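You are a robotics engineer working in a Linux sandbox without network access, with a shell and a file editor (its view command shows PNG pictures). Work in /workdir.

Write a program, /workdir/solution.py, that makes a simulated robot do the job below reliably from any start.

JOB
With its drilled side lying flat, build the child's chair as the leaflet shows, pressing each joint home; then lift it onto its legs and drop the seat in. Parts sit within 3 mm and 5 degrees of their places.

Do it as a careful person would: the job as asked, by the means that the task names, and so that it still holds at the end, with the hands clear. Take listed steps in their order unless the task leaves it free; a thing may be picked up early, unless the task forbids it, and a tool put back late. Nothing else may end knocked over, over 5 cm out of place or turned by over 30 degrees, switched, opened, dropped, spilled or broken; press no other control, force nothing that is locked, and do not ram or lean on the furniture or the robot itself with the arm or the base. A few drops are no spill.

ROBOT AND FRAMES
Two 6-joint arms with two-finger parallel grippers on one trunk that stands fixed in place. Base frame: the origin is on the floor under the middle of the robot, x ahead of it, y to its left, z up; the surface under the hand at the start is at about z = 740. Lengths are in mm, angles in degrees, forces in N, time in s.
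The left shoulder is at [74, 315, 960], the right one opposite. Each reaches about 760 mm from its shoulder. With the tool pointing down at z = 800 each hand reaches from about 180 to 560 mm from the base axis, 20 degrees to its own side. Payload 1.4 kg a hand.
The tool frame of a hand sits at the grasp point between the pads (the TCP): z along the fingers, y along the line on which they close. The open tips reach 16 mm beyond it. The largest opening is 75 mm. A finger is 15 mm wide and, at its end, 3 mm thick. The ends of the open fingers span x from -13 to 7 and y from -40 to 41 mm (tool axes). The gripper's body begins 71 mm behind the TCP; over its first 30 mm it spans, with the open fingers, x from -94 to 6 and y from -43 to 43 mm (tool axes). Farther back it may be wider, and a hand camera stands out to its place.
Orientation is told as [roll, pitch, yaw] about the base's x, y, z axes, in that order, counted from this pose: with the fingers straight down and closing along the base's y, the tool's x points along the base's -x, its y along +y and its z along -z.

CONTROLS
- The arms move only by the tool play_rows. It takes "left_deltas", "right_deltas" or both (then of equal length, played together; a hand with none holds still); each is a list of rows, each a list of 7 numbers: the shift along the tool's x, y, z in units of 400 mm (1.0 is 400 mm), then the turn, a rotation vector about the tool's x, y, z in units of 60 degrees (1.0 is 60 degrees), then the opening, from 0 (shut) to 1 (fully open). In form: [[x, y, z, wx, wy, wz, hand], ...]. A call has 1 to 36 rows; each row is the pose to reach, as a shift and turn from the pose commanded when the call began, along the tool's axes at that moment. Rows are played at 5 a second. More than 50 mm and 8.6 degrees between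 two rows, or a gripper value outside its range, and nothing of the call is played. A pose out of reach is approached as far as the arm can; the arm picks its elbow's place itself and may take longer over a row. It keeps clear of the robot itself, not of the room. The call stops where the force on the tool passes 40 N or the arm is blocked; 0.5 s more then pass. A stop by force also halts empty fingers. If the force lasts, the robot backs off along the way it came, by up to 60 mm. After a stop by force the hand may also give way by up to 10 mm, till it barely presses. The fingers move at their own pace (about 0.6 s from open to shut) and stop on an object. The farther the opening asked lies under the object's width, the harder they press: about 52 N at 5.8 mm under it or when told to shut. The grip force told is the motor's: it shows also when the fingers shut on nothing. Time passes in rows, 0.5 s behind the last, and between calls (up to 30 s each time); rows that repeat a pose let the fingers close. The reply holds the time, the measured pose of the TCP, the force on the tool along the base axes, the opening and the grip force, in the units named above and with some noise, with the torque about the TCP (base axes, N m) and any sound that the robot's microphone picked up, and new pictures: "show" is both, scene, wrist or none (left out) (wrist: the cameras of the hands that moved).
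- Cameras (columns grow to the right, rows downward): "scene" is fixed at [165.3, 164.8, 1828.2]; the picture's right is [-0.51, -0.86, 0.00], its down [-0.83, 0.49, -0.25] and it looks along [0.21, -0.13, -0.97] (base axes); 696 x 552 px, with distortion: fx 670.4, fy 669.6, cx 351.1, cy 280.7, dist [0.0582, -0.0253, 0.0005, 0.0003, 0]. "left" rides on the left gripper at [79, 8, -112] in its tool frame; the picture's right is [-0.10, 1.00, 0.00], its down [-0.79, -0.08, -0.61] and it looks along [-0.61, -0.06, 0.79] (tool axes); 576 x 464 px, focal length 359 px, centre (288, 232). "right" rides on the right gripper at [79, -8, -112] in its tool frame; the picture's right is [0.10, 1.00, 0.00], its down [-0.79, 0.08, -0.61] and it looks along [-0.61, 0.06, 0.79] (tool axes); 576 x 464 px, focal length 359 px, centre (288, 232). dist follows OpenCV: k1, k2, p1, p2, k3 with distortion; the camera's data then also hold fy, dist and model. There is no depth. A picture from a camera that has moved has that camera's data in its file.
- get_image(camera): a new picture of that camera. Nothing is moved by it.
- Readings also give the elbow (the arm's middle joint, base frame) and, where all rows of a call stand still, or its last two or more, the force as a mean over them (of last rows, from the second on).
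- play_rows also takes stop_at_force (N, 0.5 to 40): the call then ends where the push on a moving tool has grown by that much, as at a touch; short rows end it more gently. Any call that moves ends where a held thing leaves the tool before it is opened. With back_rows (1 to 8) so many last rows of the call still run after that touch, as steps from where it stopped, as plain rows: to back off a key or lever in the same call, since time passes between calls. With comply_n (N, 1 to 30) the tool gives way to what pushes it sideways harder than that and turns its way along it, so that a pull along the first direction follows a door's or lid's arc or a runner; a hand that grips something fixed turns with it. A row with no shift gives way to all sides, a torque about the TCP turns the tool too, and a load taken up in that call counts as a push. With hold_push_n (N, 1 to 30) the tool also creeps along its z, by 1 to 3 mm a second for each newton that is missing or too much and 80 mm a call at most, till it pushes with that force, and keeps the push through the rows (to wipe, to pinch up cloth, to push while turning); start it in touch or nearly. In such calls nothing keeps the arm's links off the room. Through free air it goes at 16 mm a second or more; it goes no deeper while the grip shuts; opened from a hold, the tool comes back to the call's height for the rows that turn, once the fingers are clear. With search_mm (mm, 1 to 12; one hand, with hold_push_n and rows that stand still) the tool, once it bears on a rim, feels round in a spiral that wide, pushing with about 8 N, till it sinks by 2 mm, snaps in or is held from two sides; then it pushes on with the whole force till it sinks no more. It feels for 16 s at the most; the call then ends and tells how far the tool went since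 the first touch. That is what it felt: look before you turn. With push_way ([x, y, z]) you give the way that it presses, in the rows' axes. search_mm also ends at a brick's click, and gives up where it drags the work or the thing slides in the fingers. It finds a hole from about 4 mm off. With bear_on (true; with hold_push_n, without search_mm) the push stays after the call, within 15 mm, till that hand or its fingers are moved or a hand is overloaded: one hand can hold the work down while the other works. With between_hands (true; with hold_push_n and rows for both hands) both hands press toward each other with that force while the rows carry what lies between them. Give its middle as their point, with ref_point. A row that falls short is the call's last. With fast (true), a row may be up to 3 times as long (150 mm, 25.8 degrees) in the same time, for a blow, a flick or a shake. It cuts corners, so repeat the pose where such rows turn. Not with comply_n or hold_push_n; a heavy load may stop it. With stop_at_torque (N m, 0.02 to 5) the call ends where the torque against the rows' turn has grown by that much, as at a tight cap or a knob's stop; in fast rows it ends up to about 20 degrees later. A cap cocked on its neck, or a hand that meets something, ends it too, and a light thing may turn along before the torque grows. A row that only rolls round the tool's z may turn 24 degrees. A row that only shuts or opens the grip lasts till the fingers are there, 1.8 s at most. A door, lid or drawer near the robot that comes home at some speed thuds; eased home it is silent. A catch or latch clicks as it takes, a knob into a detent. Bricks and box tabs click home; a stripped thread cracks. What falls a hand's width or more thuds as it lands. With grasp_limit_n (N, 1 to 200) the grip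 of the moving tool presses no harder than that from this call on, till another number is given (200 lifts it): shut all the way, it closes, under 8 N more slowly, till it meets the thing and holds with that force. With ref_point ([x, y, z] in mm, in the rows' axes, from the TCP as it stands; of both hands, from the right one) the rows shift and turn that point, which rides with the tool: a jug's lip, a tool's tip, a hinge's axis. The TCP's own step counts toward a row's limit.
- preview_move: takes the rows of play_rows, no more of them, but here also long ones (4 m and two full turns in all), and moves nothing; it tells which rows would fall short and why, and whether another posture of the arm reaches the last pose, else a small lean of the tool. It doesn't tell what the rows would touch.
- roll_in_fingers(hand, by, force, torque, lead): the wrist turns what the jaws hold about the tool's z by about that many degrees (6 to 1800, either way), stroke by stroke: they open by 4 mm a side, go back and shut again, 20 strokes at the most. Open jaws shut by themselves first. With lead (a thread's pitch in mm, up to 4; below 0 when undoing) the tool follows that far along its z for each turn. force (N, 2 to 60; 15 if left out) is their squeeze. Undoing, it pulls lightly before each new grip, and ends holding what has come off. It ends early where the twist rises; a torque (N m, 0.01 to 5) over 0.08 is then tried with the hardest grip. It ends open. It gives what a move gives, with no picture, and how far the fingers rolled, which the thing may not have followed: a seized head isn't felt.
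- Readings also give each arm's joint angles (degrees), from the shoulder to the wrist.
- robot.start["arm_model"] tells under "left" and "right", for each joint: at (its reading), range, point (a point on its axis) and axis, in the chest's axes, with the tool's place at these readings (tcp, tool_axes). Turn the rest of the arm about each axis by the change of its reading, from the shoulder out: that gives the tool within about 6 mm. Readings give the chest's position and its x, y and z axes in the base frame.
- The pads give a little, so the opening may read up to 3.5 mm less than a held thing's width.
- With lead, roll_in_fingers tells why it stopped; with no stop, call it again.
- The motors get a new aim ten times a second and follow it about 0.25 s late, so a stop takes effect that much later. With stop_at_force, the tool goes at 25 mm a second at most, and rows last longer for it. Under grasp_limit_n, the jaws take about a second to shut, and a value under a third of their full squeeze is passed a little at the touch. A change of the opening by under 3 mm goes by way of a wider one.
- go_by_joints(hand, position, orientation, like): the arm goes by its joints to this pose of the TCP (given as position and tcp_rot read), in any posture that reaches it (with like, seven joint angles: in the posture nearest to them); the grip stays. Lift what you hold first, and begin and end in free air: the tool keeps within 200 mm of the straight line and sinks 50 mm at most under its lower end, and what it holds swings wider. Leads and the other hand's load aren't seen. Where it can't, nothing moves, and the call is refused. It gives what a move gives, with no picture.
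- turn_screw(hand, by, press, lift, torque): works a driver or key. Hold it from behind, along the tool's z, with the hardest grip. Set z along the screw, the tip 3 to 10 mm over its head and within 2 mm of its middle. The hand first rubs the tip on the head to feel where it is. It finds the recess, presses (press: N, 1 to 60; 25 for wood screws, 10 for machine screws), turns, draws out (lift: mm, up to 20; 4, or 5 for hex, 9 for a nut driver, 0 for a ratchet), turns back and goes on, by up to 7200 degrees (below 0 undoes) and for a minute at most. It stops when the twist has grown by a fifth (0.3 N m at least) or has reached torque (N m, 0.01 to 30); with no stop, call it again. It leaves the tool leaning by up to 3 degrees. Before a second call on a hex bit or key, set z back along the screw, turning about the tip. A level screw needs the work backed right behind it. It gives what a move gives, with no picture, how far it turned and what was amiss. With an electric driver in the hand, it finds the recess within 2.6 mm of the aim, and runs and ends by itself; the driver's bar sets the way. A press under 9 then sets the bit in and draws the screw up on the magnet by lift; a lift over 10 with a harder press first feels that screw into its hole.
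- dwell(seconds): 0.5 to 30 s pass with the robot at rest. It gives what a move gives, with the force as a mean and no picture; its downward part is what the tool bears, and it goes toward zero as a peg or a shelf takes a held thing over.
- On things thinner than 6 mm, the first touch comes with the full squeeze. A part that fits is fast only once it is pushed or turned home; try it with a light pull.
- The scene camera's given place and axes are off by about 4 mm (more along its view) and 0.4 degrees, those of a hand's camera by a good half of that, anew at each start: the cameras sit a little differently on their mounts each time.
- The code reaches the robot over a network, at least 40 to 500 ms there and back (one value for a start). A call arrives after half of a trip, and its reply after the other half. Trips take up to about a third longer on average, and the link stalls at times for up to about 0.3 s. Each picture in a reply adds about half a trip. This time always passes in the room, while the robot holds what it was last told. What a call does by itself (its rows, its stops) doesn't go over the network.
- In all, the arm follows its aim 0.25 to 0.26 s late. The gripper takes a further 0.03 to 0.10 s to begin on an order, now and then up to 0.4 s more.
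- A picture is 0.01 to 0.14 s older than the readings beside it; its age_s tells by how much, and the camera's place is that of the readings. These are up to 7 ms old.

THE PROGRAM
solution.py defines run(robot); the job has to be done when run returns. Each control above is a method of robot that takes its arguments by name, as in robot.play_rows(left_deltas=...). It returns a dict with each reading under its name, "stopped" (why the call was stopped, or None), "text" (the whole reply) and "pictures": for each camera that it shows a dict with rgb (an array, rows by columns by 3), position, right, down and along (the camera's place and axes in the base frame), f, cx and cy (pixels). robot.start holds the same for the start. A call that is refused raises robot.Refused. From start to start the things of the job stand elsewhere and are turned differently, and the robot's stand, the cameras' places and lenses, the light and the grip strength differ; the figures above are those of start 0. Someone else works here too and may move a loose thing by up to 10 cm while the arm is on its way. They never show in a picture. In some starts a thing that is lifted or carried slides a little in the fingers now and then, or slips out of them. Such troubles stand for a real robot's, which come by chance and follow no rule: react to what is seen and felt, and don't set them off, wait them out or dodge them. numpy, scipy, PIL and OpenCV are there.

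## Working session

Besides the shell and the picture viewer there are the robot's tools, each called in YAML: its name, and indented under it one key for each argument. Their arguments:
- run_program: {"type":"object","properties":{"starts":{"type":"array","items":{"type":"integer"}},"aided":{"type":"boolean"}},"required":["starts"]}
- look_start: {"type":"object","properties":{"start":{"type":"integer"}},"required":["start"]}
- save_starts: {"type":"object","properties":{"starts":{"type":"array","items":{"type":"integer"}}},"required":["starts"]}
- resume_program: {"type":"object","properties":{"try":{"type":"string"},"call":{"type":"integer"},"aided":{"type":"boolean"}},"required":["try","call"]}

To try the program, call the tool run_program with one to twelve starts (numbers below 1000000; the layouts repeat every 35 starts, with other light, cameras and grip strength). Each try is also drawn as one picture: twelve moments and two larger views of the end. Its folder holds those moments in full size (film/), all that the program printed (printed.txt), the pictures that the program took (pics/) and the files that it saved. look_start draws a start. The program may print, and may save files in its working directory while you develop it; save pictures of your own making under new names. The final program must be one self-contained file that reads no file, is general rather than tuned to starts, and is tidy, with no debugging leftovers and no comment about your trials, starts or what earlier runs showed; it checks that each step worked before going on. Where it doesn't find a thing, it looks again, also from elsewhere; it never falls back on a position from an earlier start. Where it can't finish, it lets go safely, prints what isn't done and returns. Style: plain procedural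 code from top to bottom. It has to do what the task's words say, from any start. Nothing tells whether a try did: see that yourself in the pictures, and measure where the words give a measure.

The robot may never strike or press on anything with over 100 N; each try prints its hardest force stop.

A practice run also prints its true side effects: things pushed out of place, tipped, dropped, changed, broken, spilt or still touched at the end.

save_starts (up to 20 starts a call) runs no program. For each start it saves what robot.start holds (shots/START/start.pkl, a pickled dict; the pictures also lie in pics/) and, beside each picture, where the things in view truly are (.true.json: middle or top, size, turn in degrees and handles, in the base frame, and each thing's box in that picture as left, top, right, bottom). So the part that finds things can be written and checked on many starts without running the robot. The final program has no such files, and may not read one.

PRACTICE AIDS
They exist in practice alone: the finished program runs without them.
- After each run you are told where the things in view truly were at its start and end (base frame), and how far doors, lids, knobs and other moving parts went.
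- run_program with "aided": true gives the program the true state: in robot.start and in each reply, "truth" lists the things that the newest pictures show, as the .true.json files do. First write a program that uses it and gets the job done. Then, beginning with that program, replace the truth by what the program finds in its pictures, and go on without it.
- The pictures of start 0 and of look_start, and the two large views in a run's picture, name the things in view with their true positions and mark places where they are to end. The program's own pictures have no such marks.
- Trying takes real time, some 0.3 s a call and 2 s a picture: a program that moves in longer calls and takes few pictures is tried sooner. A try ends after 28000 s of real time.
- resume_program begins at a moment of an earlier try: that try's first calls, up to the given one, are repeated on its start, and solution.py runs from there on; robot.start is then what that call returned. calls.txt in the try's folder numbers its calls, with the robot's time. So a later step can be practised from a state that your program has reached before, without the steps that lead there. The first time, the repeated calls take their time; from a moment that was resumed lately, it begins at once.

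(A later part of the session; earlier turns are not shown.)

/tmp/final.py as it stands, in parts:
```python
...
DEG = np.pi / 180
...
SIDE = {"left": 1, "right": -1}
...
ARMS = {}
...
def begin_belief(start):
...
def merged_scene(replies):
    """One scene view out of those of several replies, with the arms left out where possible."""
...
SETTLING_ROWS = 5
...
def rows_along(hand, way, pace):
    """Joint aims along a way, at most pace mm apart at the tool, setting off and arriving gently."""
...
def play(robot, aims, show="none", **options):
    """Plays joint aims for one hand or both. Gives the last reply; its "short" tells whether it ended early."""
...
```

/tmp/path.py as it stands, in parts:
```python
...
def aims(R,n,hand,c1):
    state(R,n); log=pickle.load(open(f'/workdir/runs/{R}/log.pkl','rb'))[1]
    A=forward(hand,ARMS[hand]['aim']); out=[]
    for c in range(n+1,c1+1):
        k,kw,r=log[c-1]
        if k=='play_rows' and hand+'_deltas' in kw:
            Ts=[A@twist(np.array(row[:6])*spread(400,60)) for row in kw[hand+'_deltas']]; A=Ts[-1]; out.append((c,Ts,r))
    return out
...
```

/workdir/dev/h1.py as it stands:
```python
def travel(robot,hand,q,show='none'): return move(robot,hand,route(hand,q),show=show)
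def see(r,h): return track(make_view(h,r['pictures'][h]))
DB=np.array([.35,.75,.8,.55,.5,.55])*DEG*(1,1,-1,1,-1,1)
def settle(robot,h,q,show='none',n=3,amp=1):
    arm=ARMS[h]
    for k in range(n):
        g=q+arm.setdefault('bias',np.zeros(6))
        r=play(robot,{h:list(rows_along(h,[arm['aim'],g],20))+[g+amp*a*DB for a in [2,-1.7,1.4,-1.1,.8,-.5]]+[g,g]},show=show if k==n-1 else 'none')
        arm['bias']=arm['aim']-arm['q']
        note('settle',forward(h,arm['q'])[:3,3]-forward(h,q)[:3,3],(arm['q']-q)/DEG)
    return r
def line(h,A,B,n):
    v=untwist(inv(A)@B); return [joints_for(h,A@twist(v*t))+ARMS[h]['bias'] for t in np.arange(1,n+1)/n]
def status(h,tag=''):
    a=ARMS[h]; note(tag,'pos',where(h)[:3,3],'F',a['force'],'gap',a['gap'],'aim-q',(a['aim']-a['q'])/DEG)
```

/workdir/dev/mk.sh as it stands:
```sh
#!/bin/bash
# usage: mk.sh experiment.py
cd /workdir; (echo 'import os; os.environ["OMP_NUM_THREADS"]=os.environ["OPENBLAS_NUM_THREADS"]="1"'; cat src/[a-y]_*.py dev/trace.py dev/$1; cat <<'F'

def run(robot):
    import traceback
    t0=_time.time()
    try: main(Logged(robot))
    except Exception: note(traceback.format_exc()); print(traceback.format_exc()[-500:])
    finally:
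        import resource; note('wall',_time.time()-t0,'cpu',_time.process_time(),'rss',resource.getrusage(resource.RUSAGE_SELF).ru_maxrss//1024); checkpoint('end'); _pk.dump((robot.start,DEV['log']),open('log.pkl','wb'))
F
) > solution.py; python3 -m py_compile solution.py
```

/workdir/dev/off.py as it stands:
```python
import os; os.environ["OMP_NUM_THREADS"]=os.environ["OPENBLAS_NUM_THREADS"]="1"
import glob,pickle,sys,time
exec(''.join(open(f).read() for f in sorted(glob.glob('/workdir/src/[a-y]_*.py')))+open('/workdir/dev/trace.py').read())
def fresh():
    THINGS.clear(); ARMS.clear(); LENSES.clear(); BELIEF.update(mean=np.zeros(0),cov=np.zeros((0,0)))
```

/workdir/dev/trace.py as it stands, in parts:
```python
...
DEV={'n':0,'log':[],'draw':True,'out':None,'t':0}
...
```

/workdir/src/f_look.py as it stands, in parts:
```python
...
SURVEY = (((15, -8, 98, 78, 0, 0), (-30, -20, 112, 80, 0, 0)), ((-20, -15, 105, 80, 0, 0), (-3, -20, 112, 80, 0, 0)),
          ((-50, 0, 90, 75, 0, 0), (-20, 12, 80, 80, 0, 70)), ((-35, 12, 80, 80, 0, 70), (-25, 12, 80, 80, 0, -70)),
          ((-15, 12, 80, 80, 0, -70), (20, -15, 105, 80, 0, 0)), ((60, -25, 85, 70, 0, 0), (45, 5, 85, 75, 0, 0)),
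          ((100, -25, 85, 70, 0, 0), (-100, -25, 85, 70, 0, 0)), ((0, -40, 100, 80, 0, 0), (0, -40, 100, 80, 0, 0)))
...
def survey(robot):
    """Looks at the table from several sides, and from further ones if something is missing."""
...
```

View /workdir/v/m.png

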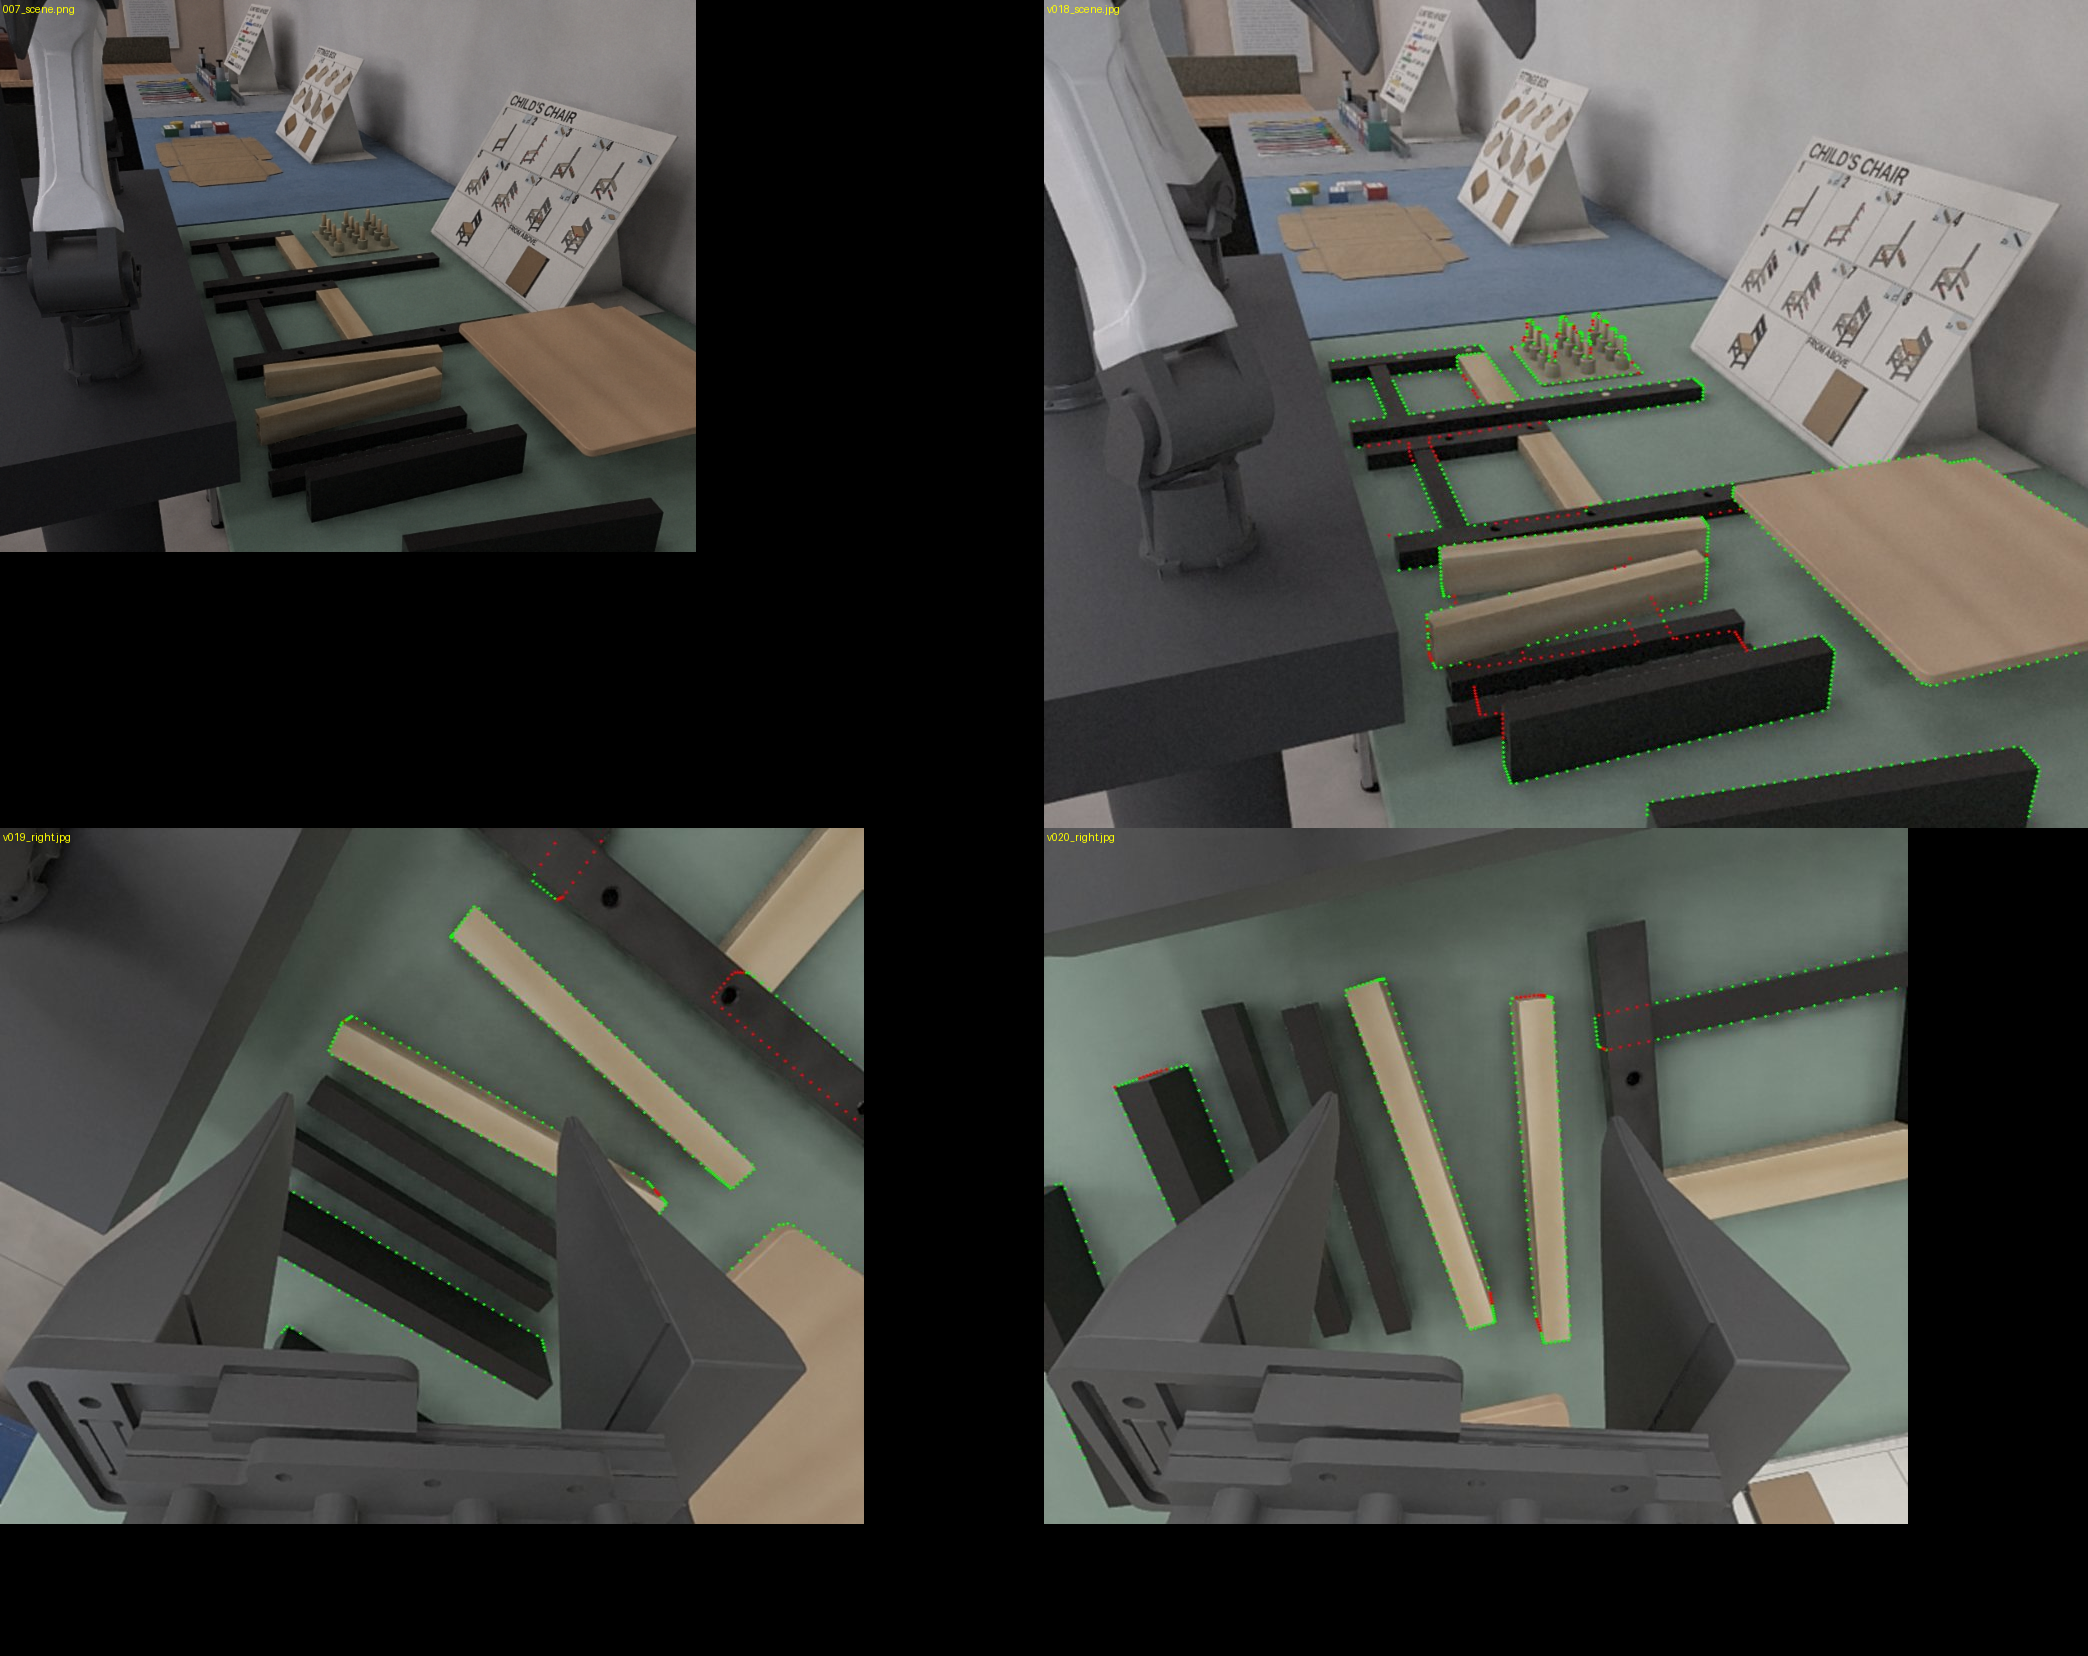

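View /workdir/v/m2.png

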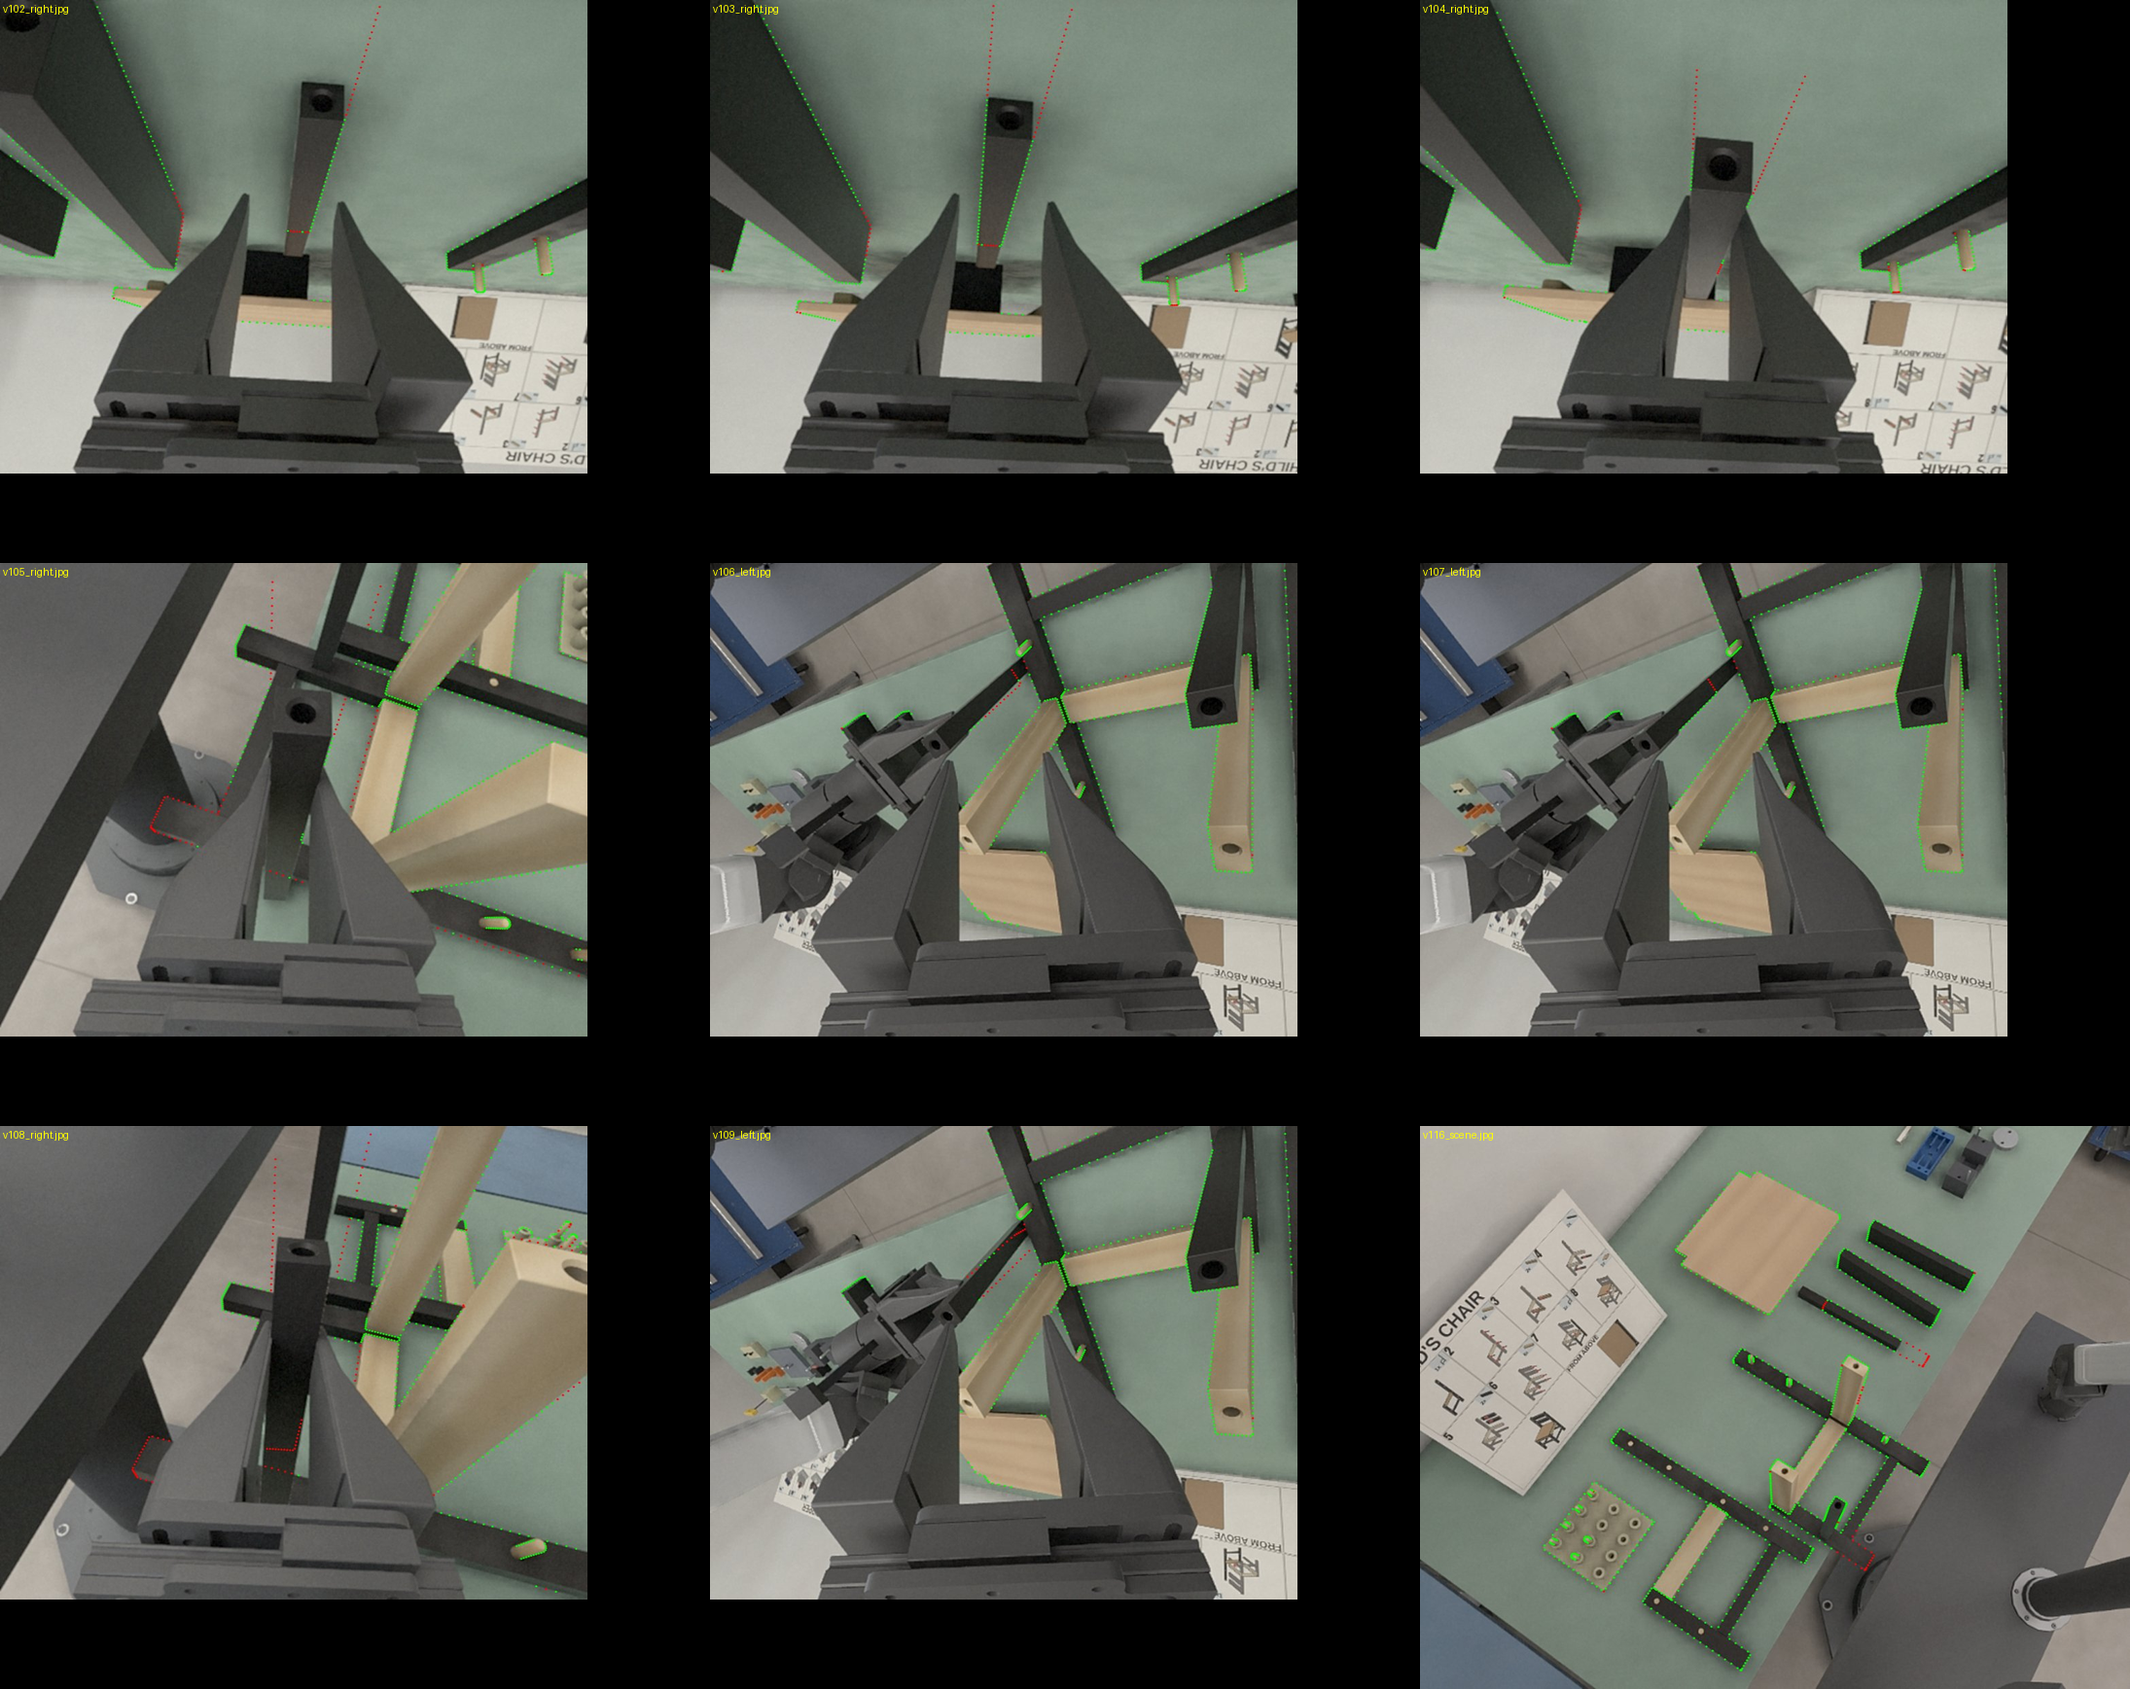

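```bash
cd /workdir && python3 - <<'E'
import pickle,glob,numpy as np
s,log=pickle.load(open('runs/032_start2033/log.pkl','rb'))
last=None
for i,(k,kw,r) in enumerate(log[:196]):
    t=sorted(tuple(t['centre']) for t in r.get('truth') or [] if 'thin' in t['name'])
    if t and t!=last: print(i+1,t); last=t
E
ls runs/*/survey.pkl | wc -l; ls runs/*/survey.pkl | sed 's/.*start//;s/\/.*//' | sort -n | uniq | wc -l; du -sh runs; df -h . | tail -1; head -50 dev/f4.py; grep -l survey.pkl dev/*.py
```

```text
100
77
15G	runs
/dev/vda        252G   17G   66G  20% /
from vis0 import *
import pickle
from scipy.optimize import least_squares
np.set_printoptions(precision=2,suppress=True,linewidth=200)
TF,obs=pickle.load(open('obs2.pkl','rb'))
L=pickle.load(open('../runs/004_start0/log.pkl','rb'))
AX=[2,1,1,1,0,2]
def grav(h,q):
    C=chain(h,q); ms=[(1,1.3,(0,0,132)),(2,.9,(-55,0,122)),(3,.45,(0,0,55)),(4,.35,(0,0,10)),(5,.6,(10,0,75))]
    return np.array([sum(np.cross(C[i][:3,AX[i]],apply(C[k],p)-C[i][:3,3])[2]*-9.81e-3*m for k,m,p in ms if k>=i) for i in range(6)])
def lg(T): return np.r_[T[:3,3],Rotation.from_matrix(T[:3,:3]).as_rotvec()*100]
for o in obs:
    h=o['h']; d=L[o['i']]; o['q']=ik(h,read_pose(d,h)); o['g']=grav(h,o['q']); o['dir']=np.sign(o['q']-read_joints(L[o['i']-1-(o['i']==4)],h))
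    o['W']=np.linalg.cholesky(np.linalg.inv(np.linalg.inv(o['H'])*1.0+np.diag([.15]*3+[.07]*3)**2)).T

S=np.array((1,1,1,.01,.01,.01))
def ad(T):
    R=T[:3,:3];p=T[:3,3];A=np.zeros((6,6));A[:3,:3]=A[3:,3:]=R;A[:3,3:]=np.cross(p,R.T).T; return A
for h in SIDE:
  O=[o for o in obs if o['h']==h]; rows=[];ys=[]
  for o in O:
    C=chain(h,o['q']); Tc=C[6]@mount(h); F={}
    y=lg(inv(Tc)@o['Tc'])
    Th=Tc@twist(y*S/2)
    for i,T in enumerate([pose(None,(60,300*SIDE[h],919))]+list(C)):
        A=ad(inv(Tc)@T)*S/S[:,None]
        for k in range(6): F[f'L{i}_{k}']=A[:,k]
        if 1<=i<=6:
            a=A[:,3+AX[i-1]]*1.745; F[f'off{i}']=a; F[f'g{i}']=a*o['g'][i-1]; F[f'sg{i}']=a*np.tanh(o['g'][i-1]/.05); F[f'dir{i}']=a*o['dir'][i-1]
            for m in (1,2): F[f'sin{m}_{i}']=a*np.sin(m*o['q'][i-1]); F[f'cos{m}_{i}']=a*np.cos(m*o['q'][i-1])
    names=list(F); rows.append(o['W']@np.array(list(F.values())).T); ys.append(o['W']@y)
  A=np.vstack(rows);y=np.concatenate(ys); use=[i for i,n in enumerate(names) if n[:3] in('off','L7_')]
  def sol(u):
    x=np.linalg.solve(A[:,u].T@A[:,u]+np.eye(len(u))*.05,A[:,u].T@y); return ((y-A[:,u]@x)**2).sum()+.05*x@x,x
  print(h,len(y),sol(use)[0])
  for k in range(7):
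    c=sorted((sol(use+[i])[0],i) for i in range(len(names)) if i not in use); use.append(c[0][1]); print([(names[i],round(v)) for v,i in c[:4]])
  print({names[i]:round(float(v),2) for i,v in zip(use,sol(use)[1])})
dev/e6.py
dev/t2.py
dev/t3.py
dev/t4.py
dev/wall.py
```

```bash
cd /workdir && cat > /tmp/a1.py <<'E'
exec(open('/workdir/dev/off.py').read())
os.chdir('/tmp'); DEV['draw']=False
start,replies=pickle.load(open('/workdir/runs/032_start2031/survey.pkl','rb'))
begin_belief(start)
v=merged_scene([start]+replies)
k=v['kinds']
im=np.dstack([k[...,1],1-k[...,0],k[...,2]])*255*(1-.6*v['hidden'][...,None])
cv2.imwrite('/workdir/v/k.png',np.hstack([v['rgb'][...,::-1],im]))
E
python3 /tmp/a1.py
```

```text
[ WARN:0@0.709] global loadsave.cpp:1063 imwrite_ Unsupported depth image for selected encoder is fallbacked to CV_8U.
```

View /workdir/v/k.png

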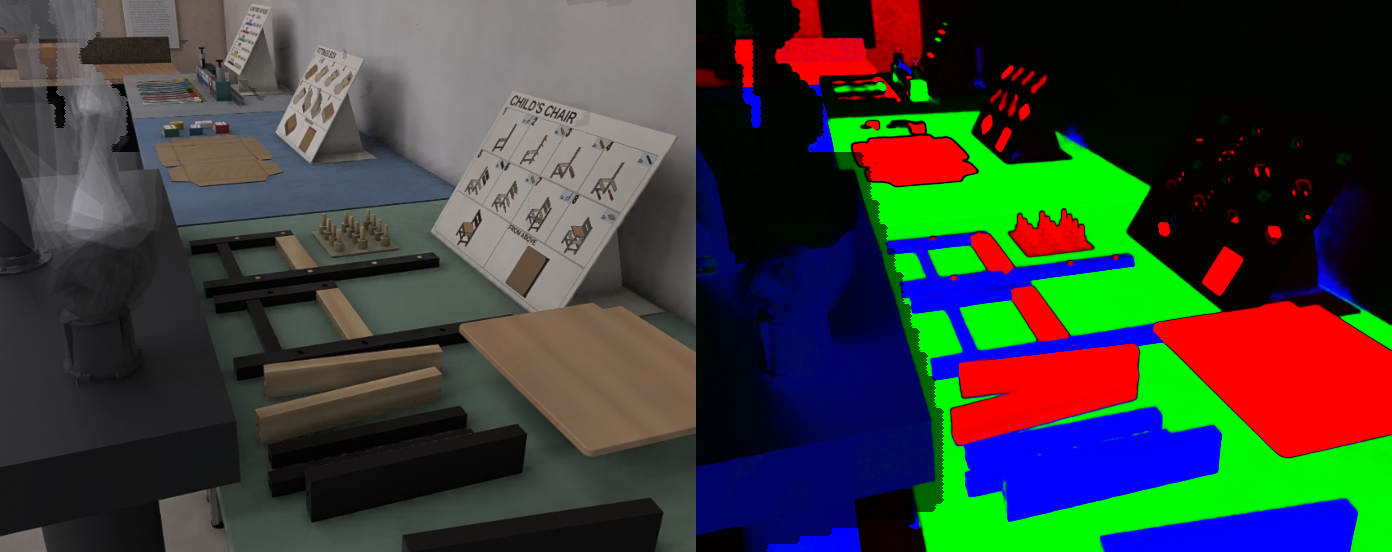

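```bash
cd /workdir && cat dev/e6.py; cat dev/t4.py; python3 - <<'E'
import json,glob,numpy as np
o={}
for f in sorted(glob.glob('runs/*/survey.pkl')):
    d=f[:-11]; c=json.load(open(d+'/pics/000_scene.json')); o[int(d.split('start')[1])]=(round(np.degrees(np.arcsin(-c['along'][2]))),[int(x) for x in c['position']],d[5:8])
print(sorted((v,k) for k,v in o.items()))
E
```

```text
exec(open('/workdir/dev/h1.py').read())
def main(robot):
    begin_belief(robot.start); out=[]
    for h in SIDE: ARMS[h]['aim']=inverse(h,pose(rot(1,np.pi),robot.start[h+'_position']))
    play(robot,{h:rows_along(h,[ARMS[h]['aim'],REST[h]],42) for h in SIDE})
    out.append(robot.get_image(camera='scene'))
    P=[((15,-8,98,78,0,0),(-30,-8,98,78,0,0)),((-20,-8,98,78,0,0),(-8,-20,112,80,0,0)),((-50,5,85,75,0,0),(-5,12,80,80,0,-75)),((-10,12,80,80,0,-75),(20,-15,105,80,0,0)),((-35,12,80,80,0,75),(-20,12,80,80,0,75)),((20,10,80,60,35,0),(45,5,85,75,0,0)),((-45,10,80,60,-35,0),(-45,10,80,60,-40,0))]
    for p in P:
        rows={h:list(rows_along(h,[ARMS[h]['aim'],np.array(q)*DEG],42)) for h,q in zip(SIDE,p)}; n=max(map(len,rows.values()))+2
        out.append(play(robot,{h:r+r[-1:]*(n-len(r)) for h,r in rows.items()},'wrist'))
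        note([(ARMS[h]['aim']-ARMS[h]['q'])/DEG for h in SIDE])
    _pk.dump((robot.start,out),open('survey.pkl','wb'))
exec(open('/workdir/dev/off.py').read())
os.makedirs('/tmp/t4',exist_ok=True); os.chdir('/tmp/t4')
for s in sys.argv[1:]:
    fresh(); t0=time.time(); start,out=pickle.load(open(f'/workdir/runs/{s}/survey.pkl','rb')); DEV['truth']=sum([r.get('truth',[]) for r in out],[])
    begin_belief(start); conclude(digest(start,out)); print(s,time.time()-t0)
    for n in parts_known():
        if 'dowel' not in n or n=='dowel 0': print('  ',where(n)[:2,3],round(heading(where(n))/DEG),truth(n)[:85])Traceback (most recent call last):
  File "<stdin>", line 4, in <module>
FileNotFoundError: [Errno 2] No such file or directory: 'runs/009_start11/pics/000_scene.json'
```

```bash
cd /workdir && python3 - <<'E'
import json,glob,numpy as np,os
o={}
for f in sorted(glob.glob('runs/*/survey.pkl')):
    d=f[:-11]
    if not os.path.exists(d+'/pics/008_scene.json'): continue
    c=json.load(open(d+'/pics/008_scene.json')); o[int(d.split('start')[1])]=(round(np.degrees(np.arcsin(-c['along'][2]))),[int(x) for x in c['position']],d[5:8])
print(len(o)); print(sorted((v,k) for k,v in o.items()))
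E
ls runs/032_start2031/pics | head -12
cat > dev/e14.py <<'E'
def main(robot):
    begin_belief(robot.start); replies=[]
    for joints in SURVEY:
        rows = {hand: list(rows_along(hand, [ARMS[hand]["aim"], np.array(q) * DEG], 44)) for hand, q in zip(SIDE, joints)}
        replies.append(play(robot, {hand: aims + aims[-1:] * SETTLING_ROWS for hand, aims in rows.items()}, "both"))
    _pk.dump((robot.start, replies), open('survey.pkl', 'wb'))
E
dev/mk.sh e14.py
```

```text
72
[((24, [104, -898, 1191], '032'), 2031), ((39, [28, -944, 1647], '028'), 67), ((42, [220, 767, 1436], '032'), 2032), ((46, [-158, 1033, 2075], '010'), 27), ((47, [-388, -836, 2150], '010'), 21), ((49, [32, 455, 1659], '028'), 69), ((66, [95, 237, 1814], '028'), 65), ((67, [51, 399, 2122], '029'), 75), ((68, [40, 274, 1814], '029'), 72), ((68, [79, 241, 1803], '030'), 77), ((68, [134, 257, 1812], '027'), 84), ((68, [217, 304, 1808], '021'), 1), ((69, [67, 325, 2153], '026'), 44), ((70, [34, -311, 2109], '028'), 64), ((70, [57, 171, 1795], '030'), 81), ((70, [114, 232, 1809], '024'), 48), ((70, [198, -267, 1781], '020'), 12), ((70, [207, 235, 1826], '029'), 71), ((70, [239, 267, 1836], '032'), 2033), ((71, [129, 170, 1835], '032'), 2037), ((71, [162, 213, 1833], '022'), 7), ((71, [169, 212, 1869], '032'), 2035), ((71, [198, 236, 1824], '028'), 61), ((71, [266, -273, 1785], '028'), 63), ((72, [148, -263, 1799], '028'), 68), ((72, [170, -178, 1832], '026'), 37), ((73, [109, 202, 2181], '030'), 79), ((73, [149, -152, 1793], '032'), 2030), ((73, [173, -280, 1803], '027'), 92), ((74, [82, -319, 2184], '010'), 31), ((74, [149, 254, 1809], '026'), 46), ((74, [180, 131, 1867], '027'), 88), ((74, [265, -245, 1844], '027'), 82), ((74, [287, -208, 1801], '026'), 41), ((75, [99, 38, 2188], '022'), 32), ((75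, [177, -210, 1821], '030'), 83), ((75, [214, 119, 1861], '032'), 2036), ((76, [85, -204, 2180], '026'), 39), ((76, [143, 9, 1879], '030'), 90), ((76, [151, 37, 2221], '026'), 38), ((76, [165, 164, 1828], '022'), 0), ((76, [180, -241, 1816], '026'), 55), ((76, [189, -70, 1840], '020'), 24), ((76, [194, -136, 1825], '029'), 70), ((76, [214, -17, 1866], '030'), 87), ((76, [217, -334, 1835], '024'), 43), ((76, [248, -212, 1870], '026'), 50), ((77, [171, 70, 1839], '027'), 94), ((77, [187, -261, 1829], '026'), 36), ((77, [194, -300, 1839], '030'), 78), ((77, [200, -108, 1844], '028'), 62), ((77, [251, -270, 1836], '029'), 74), ((77, [257, 7, 1879], '024'), 52), ((78, [194, 179, 1854], '030'), 100), ((78, [232, -59, 1865], '032'), 2034), ((78, [288, 162, 1885], '029'), 76), ((79, [262, -23, 1881], '021'), 3), ((79, [264, -173, 1898], '027'), 80), ((79, [267, -24, 1878], '030'), 73), ((79, [271, -99, 1873], '032'), 1008), ((79, [275, -258, 1874], '028'), 66), ((79, [280, -35, 1867], '027'), 86), ((80, [210, 128, 1868], '029'), 99), ((80, [214, 167, 1843], '027'), 91), ((80, [240, -119, 1860], '032'), 60), ((80, [251, 19, 1881], '027'), 89), ((81, [191, -168, 1854], '019'), 5), ((82, [204, -140, 1860], '026'), 40), ((82, [263, -152, 1888], '029'), 101), ((82, [291, -115, 1896], '030'), 85), ((82, [295, 2, 1879], '022'), 16), ((83, [308, 65, 1885], '027'), 93)]
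000_left.json
000_left.png
000_right.json
000_right.png
000_scene.json
000_scene.png
001_left.json
001_left.png
001_right.json
001_right.png
001_scene.json
001_scene.png
```

save_starts:
  starts: [3000,3001,3002,3003,3004,3005,3006,3007,3008,3009,3010,3011,3012,3013,3014,3015,3016,3017,3018,3019]

```text
shots/3000: start.pkl, pics/000_scene.true.json, pics/000_right.true.json, pics/000_left.true.json
shots/3001: start.pkl, pics/000_scene.true.json, pics/000_right.true.json, pics/000_left.true.json
shots/3002: start.pkl, pics/000_scene.true.json, pics/000_right.true.json, pics/000_left.true.json
shots/3003: start.pkl, pics/000_scene.true.json, pics/000_right.true.json, pics/000_left.true.json
shots/3004: start.pkl, pics/000_scene.true.json, pics/000_right.true.json, pics/000_left.true.json
shots/3005: start.pkl, pics/000_scene.true.json, pics/000_right.true.json, pics/000_left.true.json
shots/3006: start.pkl, pics/000_scene.true.json, pics/000_right.true.json, pics/000_left.true.json
shots/3007: start.pkl, pics/000_scene.true.json, pics/000_right.true.json, pics/000_left.true.json
shots/3008: start.pkl, pics/000_scene.true.json, pics/000_right.true.json, pics/000_left.true.json
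shots/3009: start.pkl, pics/000_scene.true.json, pics/000_right.true.json, pics/000_left.true.json
shots/3010: start.pkl, pics/000_scene.true.json, pics/000_right.true.json, pics/000_left.true.json
shots/3011: start.pkl, pics/000_scene.true.json, pics/000_right.true.json, pics/000_left.true.json
shots/3012: start.pkl, pics/000_scene.true.json, pics/000_right.true.json, pics/000_left.true.json
shots/3013: start.pkl, pics/000_scene.true.json, pics/000_right.true.json, pics/000_left.true.json
shots/3014: start.pkl, pics/000_scene.true.json, pics/000_right.true.json, pics/000_left.true.json
shots/3015: start.pkl, pics/000_scene.true.json, pics/000_right.true.json, pics/000_left.true.json
shots/3016: start.pkl, pics/000_scene.true.json, pics/000_right.true.json, pics/000_left.true.json
shots/3017: start.pkl, pics/000_scene.true.json, pics/000_right.true.json, pics/000_left.true.json
shots/3018: start.pkl, pics/000_scene.true.json, pics/000_right.true.json, pics/000_left.true.json
shots/3019: start.pkl, pics/000_scene.true.json, pics/000_right.true.json, pics/000_left.true.json
```

save_starts:
  starts: [3020,3021,3022,3023,3024,3025,3026,3027,3028,3029,3030,3031,3032,3033,3034,3035,3036,3037,3038,3039]

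```text
shots/3020: start.pkl, pics/000_scene.true.json, pics/000_right.true.json, pics/000_left.true.json
shots/3021: start.pkl, pics/000_scene.true.json, pics/000_right.true.json, pics/000_left.true.json
shots/3022: start.pkl, pics/000_scene.true.json, pics/000_right.true.json, pics/000_left.true.json
shots/3023: start.pkl, pics/000_scene.true.json, pics/000_right.true.json, pics/000_left.true.json
shots/3024: start.pkl, pics/000_scene.true.json, pics/000_right.true.json, pics/000_left.true.json
shots/3025: start.pkl, pics/000_scene.true.json, pics/000_right.true.json, pics/000_left.true.json
shots/3026: start.pkl, pics/000_scene.true.json, pics/000_right.true.json, pics/000_left.true.json
shots/3027: start.pkl, pics/000_scene.true.json, pics/000_right.true.json, pics/000_left.true.json
shots/3028: start.pkl, pics/000_scene.true.json, pics/000_right.true.json, pics/000_left.true.json
shots/3029: start.pkl, pics/000_scene.true.json, pics/000_right.true.json, pics/000_left.true.json
shots/3030: start.pkl, pics/000_scene.true.json, pics/000_right.true.json, pics/000_left.true.json
shots/3031: start.pkl, pics/000_scene.true.json, pics/000_right.true.json, pics/000_left.true.json
shots/3032: start.pkl, pics/000_scene.true.json, pics/000_right.true.json, pics/000_left.true.json
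shots/3033: start.pkl, pics/000_scene.true.json, pics/000_right.true.json, pics/000_left.true.json
shots/3034: start.pkl, pics/000_scene.true.json, pics/000_right.true.json, pics/000_left.true.json
shots/3035: start.pkl, pics/000_scene.true.json, pics/000_right.true.json, pics/000_left.true.json
shots/3036: start.pkl, pics/000_scene.true.json, pics/000_right.true.json, pics/000_left.true.json
shots/3037: start.pkl, pics/000_scene.true.json, pics/000_right.true.json, pics/000_left.true.json
shots/3038: start.pkl, pics/000_scene.true.json, pics/000_right.true.json, pics/000_left.true.json
shots/3039: start.pkl, pics/000_scene.true.json, pics/000_right.true.json, pics/000_left.true.json
```

```bash
cd /workdir; cat > /tmp/low.py <<'E'
import json,glob,numpy as np,os
o=[]
for f in glob.glob('/workdir/shots/*/pics/000_scene.json'):
    c=json.load(open(f)); o.append((round(np.degrees(np.arcsin(-c['along'][2]))),[int(x) for x in c['position']],int(f.split('/')[3])))
print(len(o)); [print(x) for x in sorted(o) if x[0]<62]
E
python3 /tmp/low.py
```

```text
75
(26, [78, -793, 1210], 3010)
(46, [-158, 1033, 2075], 27)
(47, [-388, -836, 2150], 21)
(52, [287, -711, 1615], 3025)
(53, [133, 595, 1605], 4)
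```

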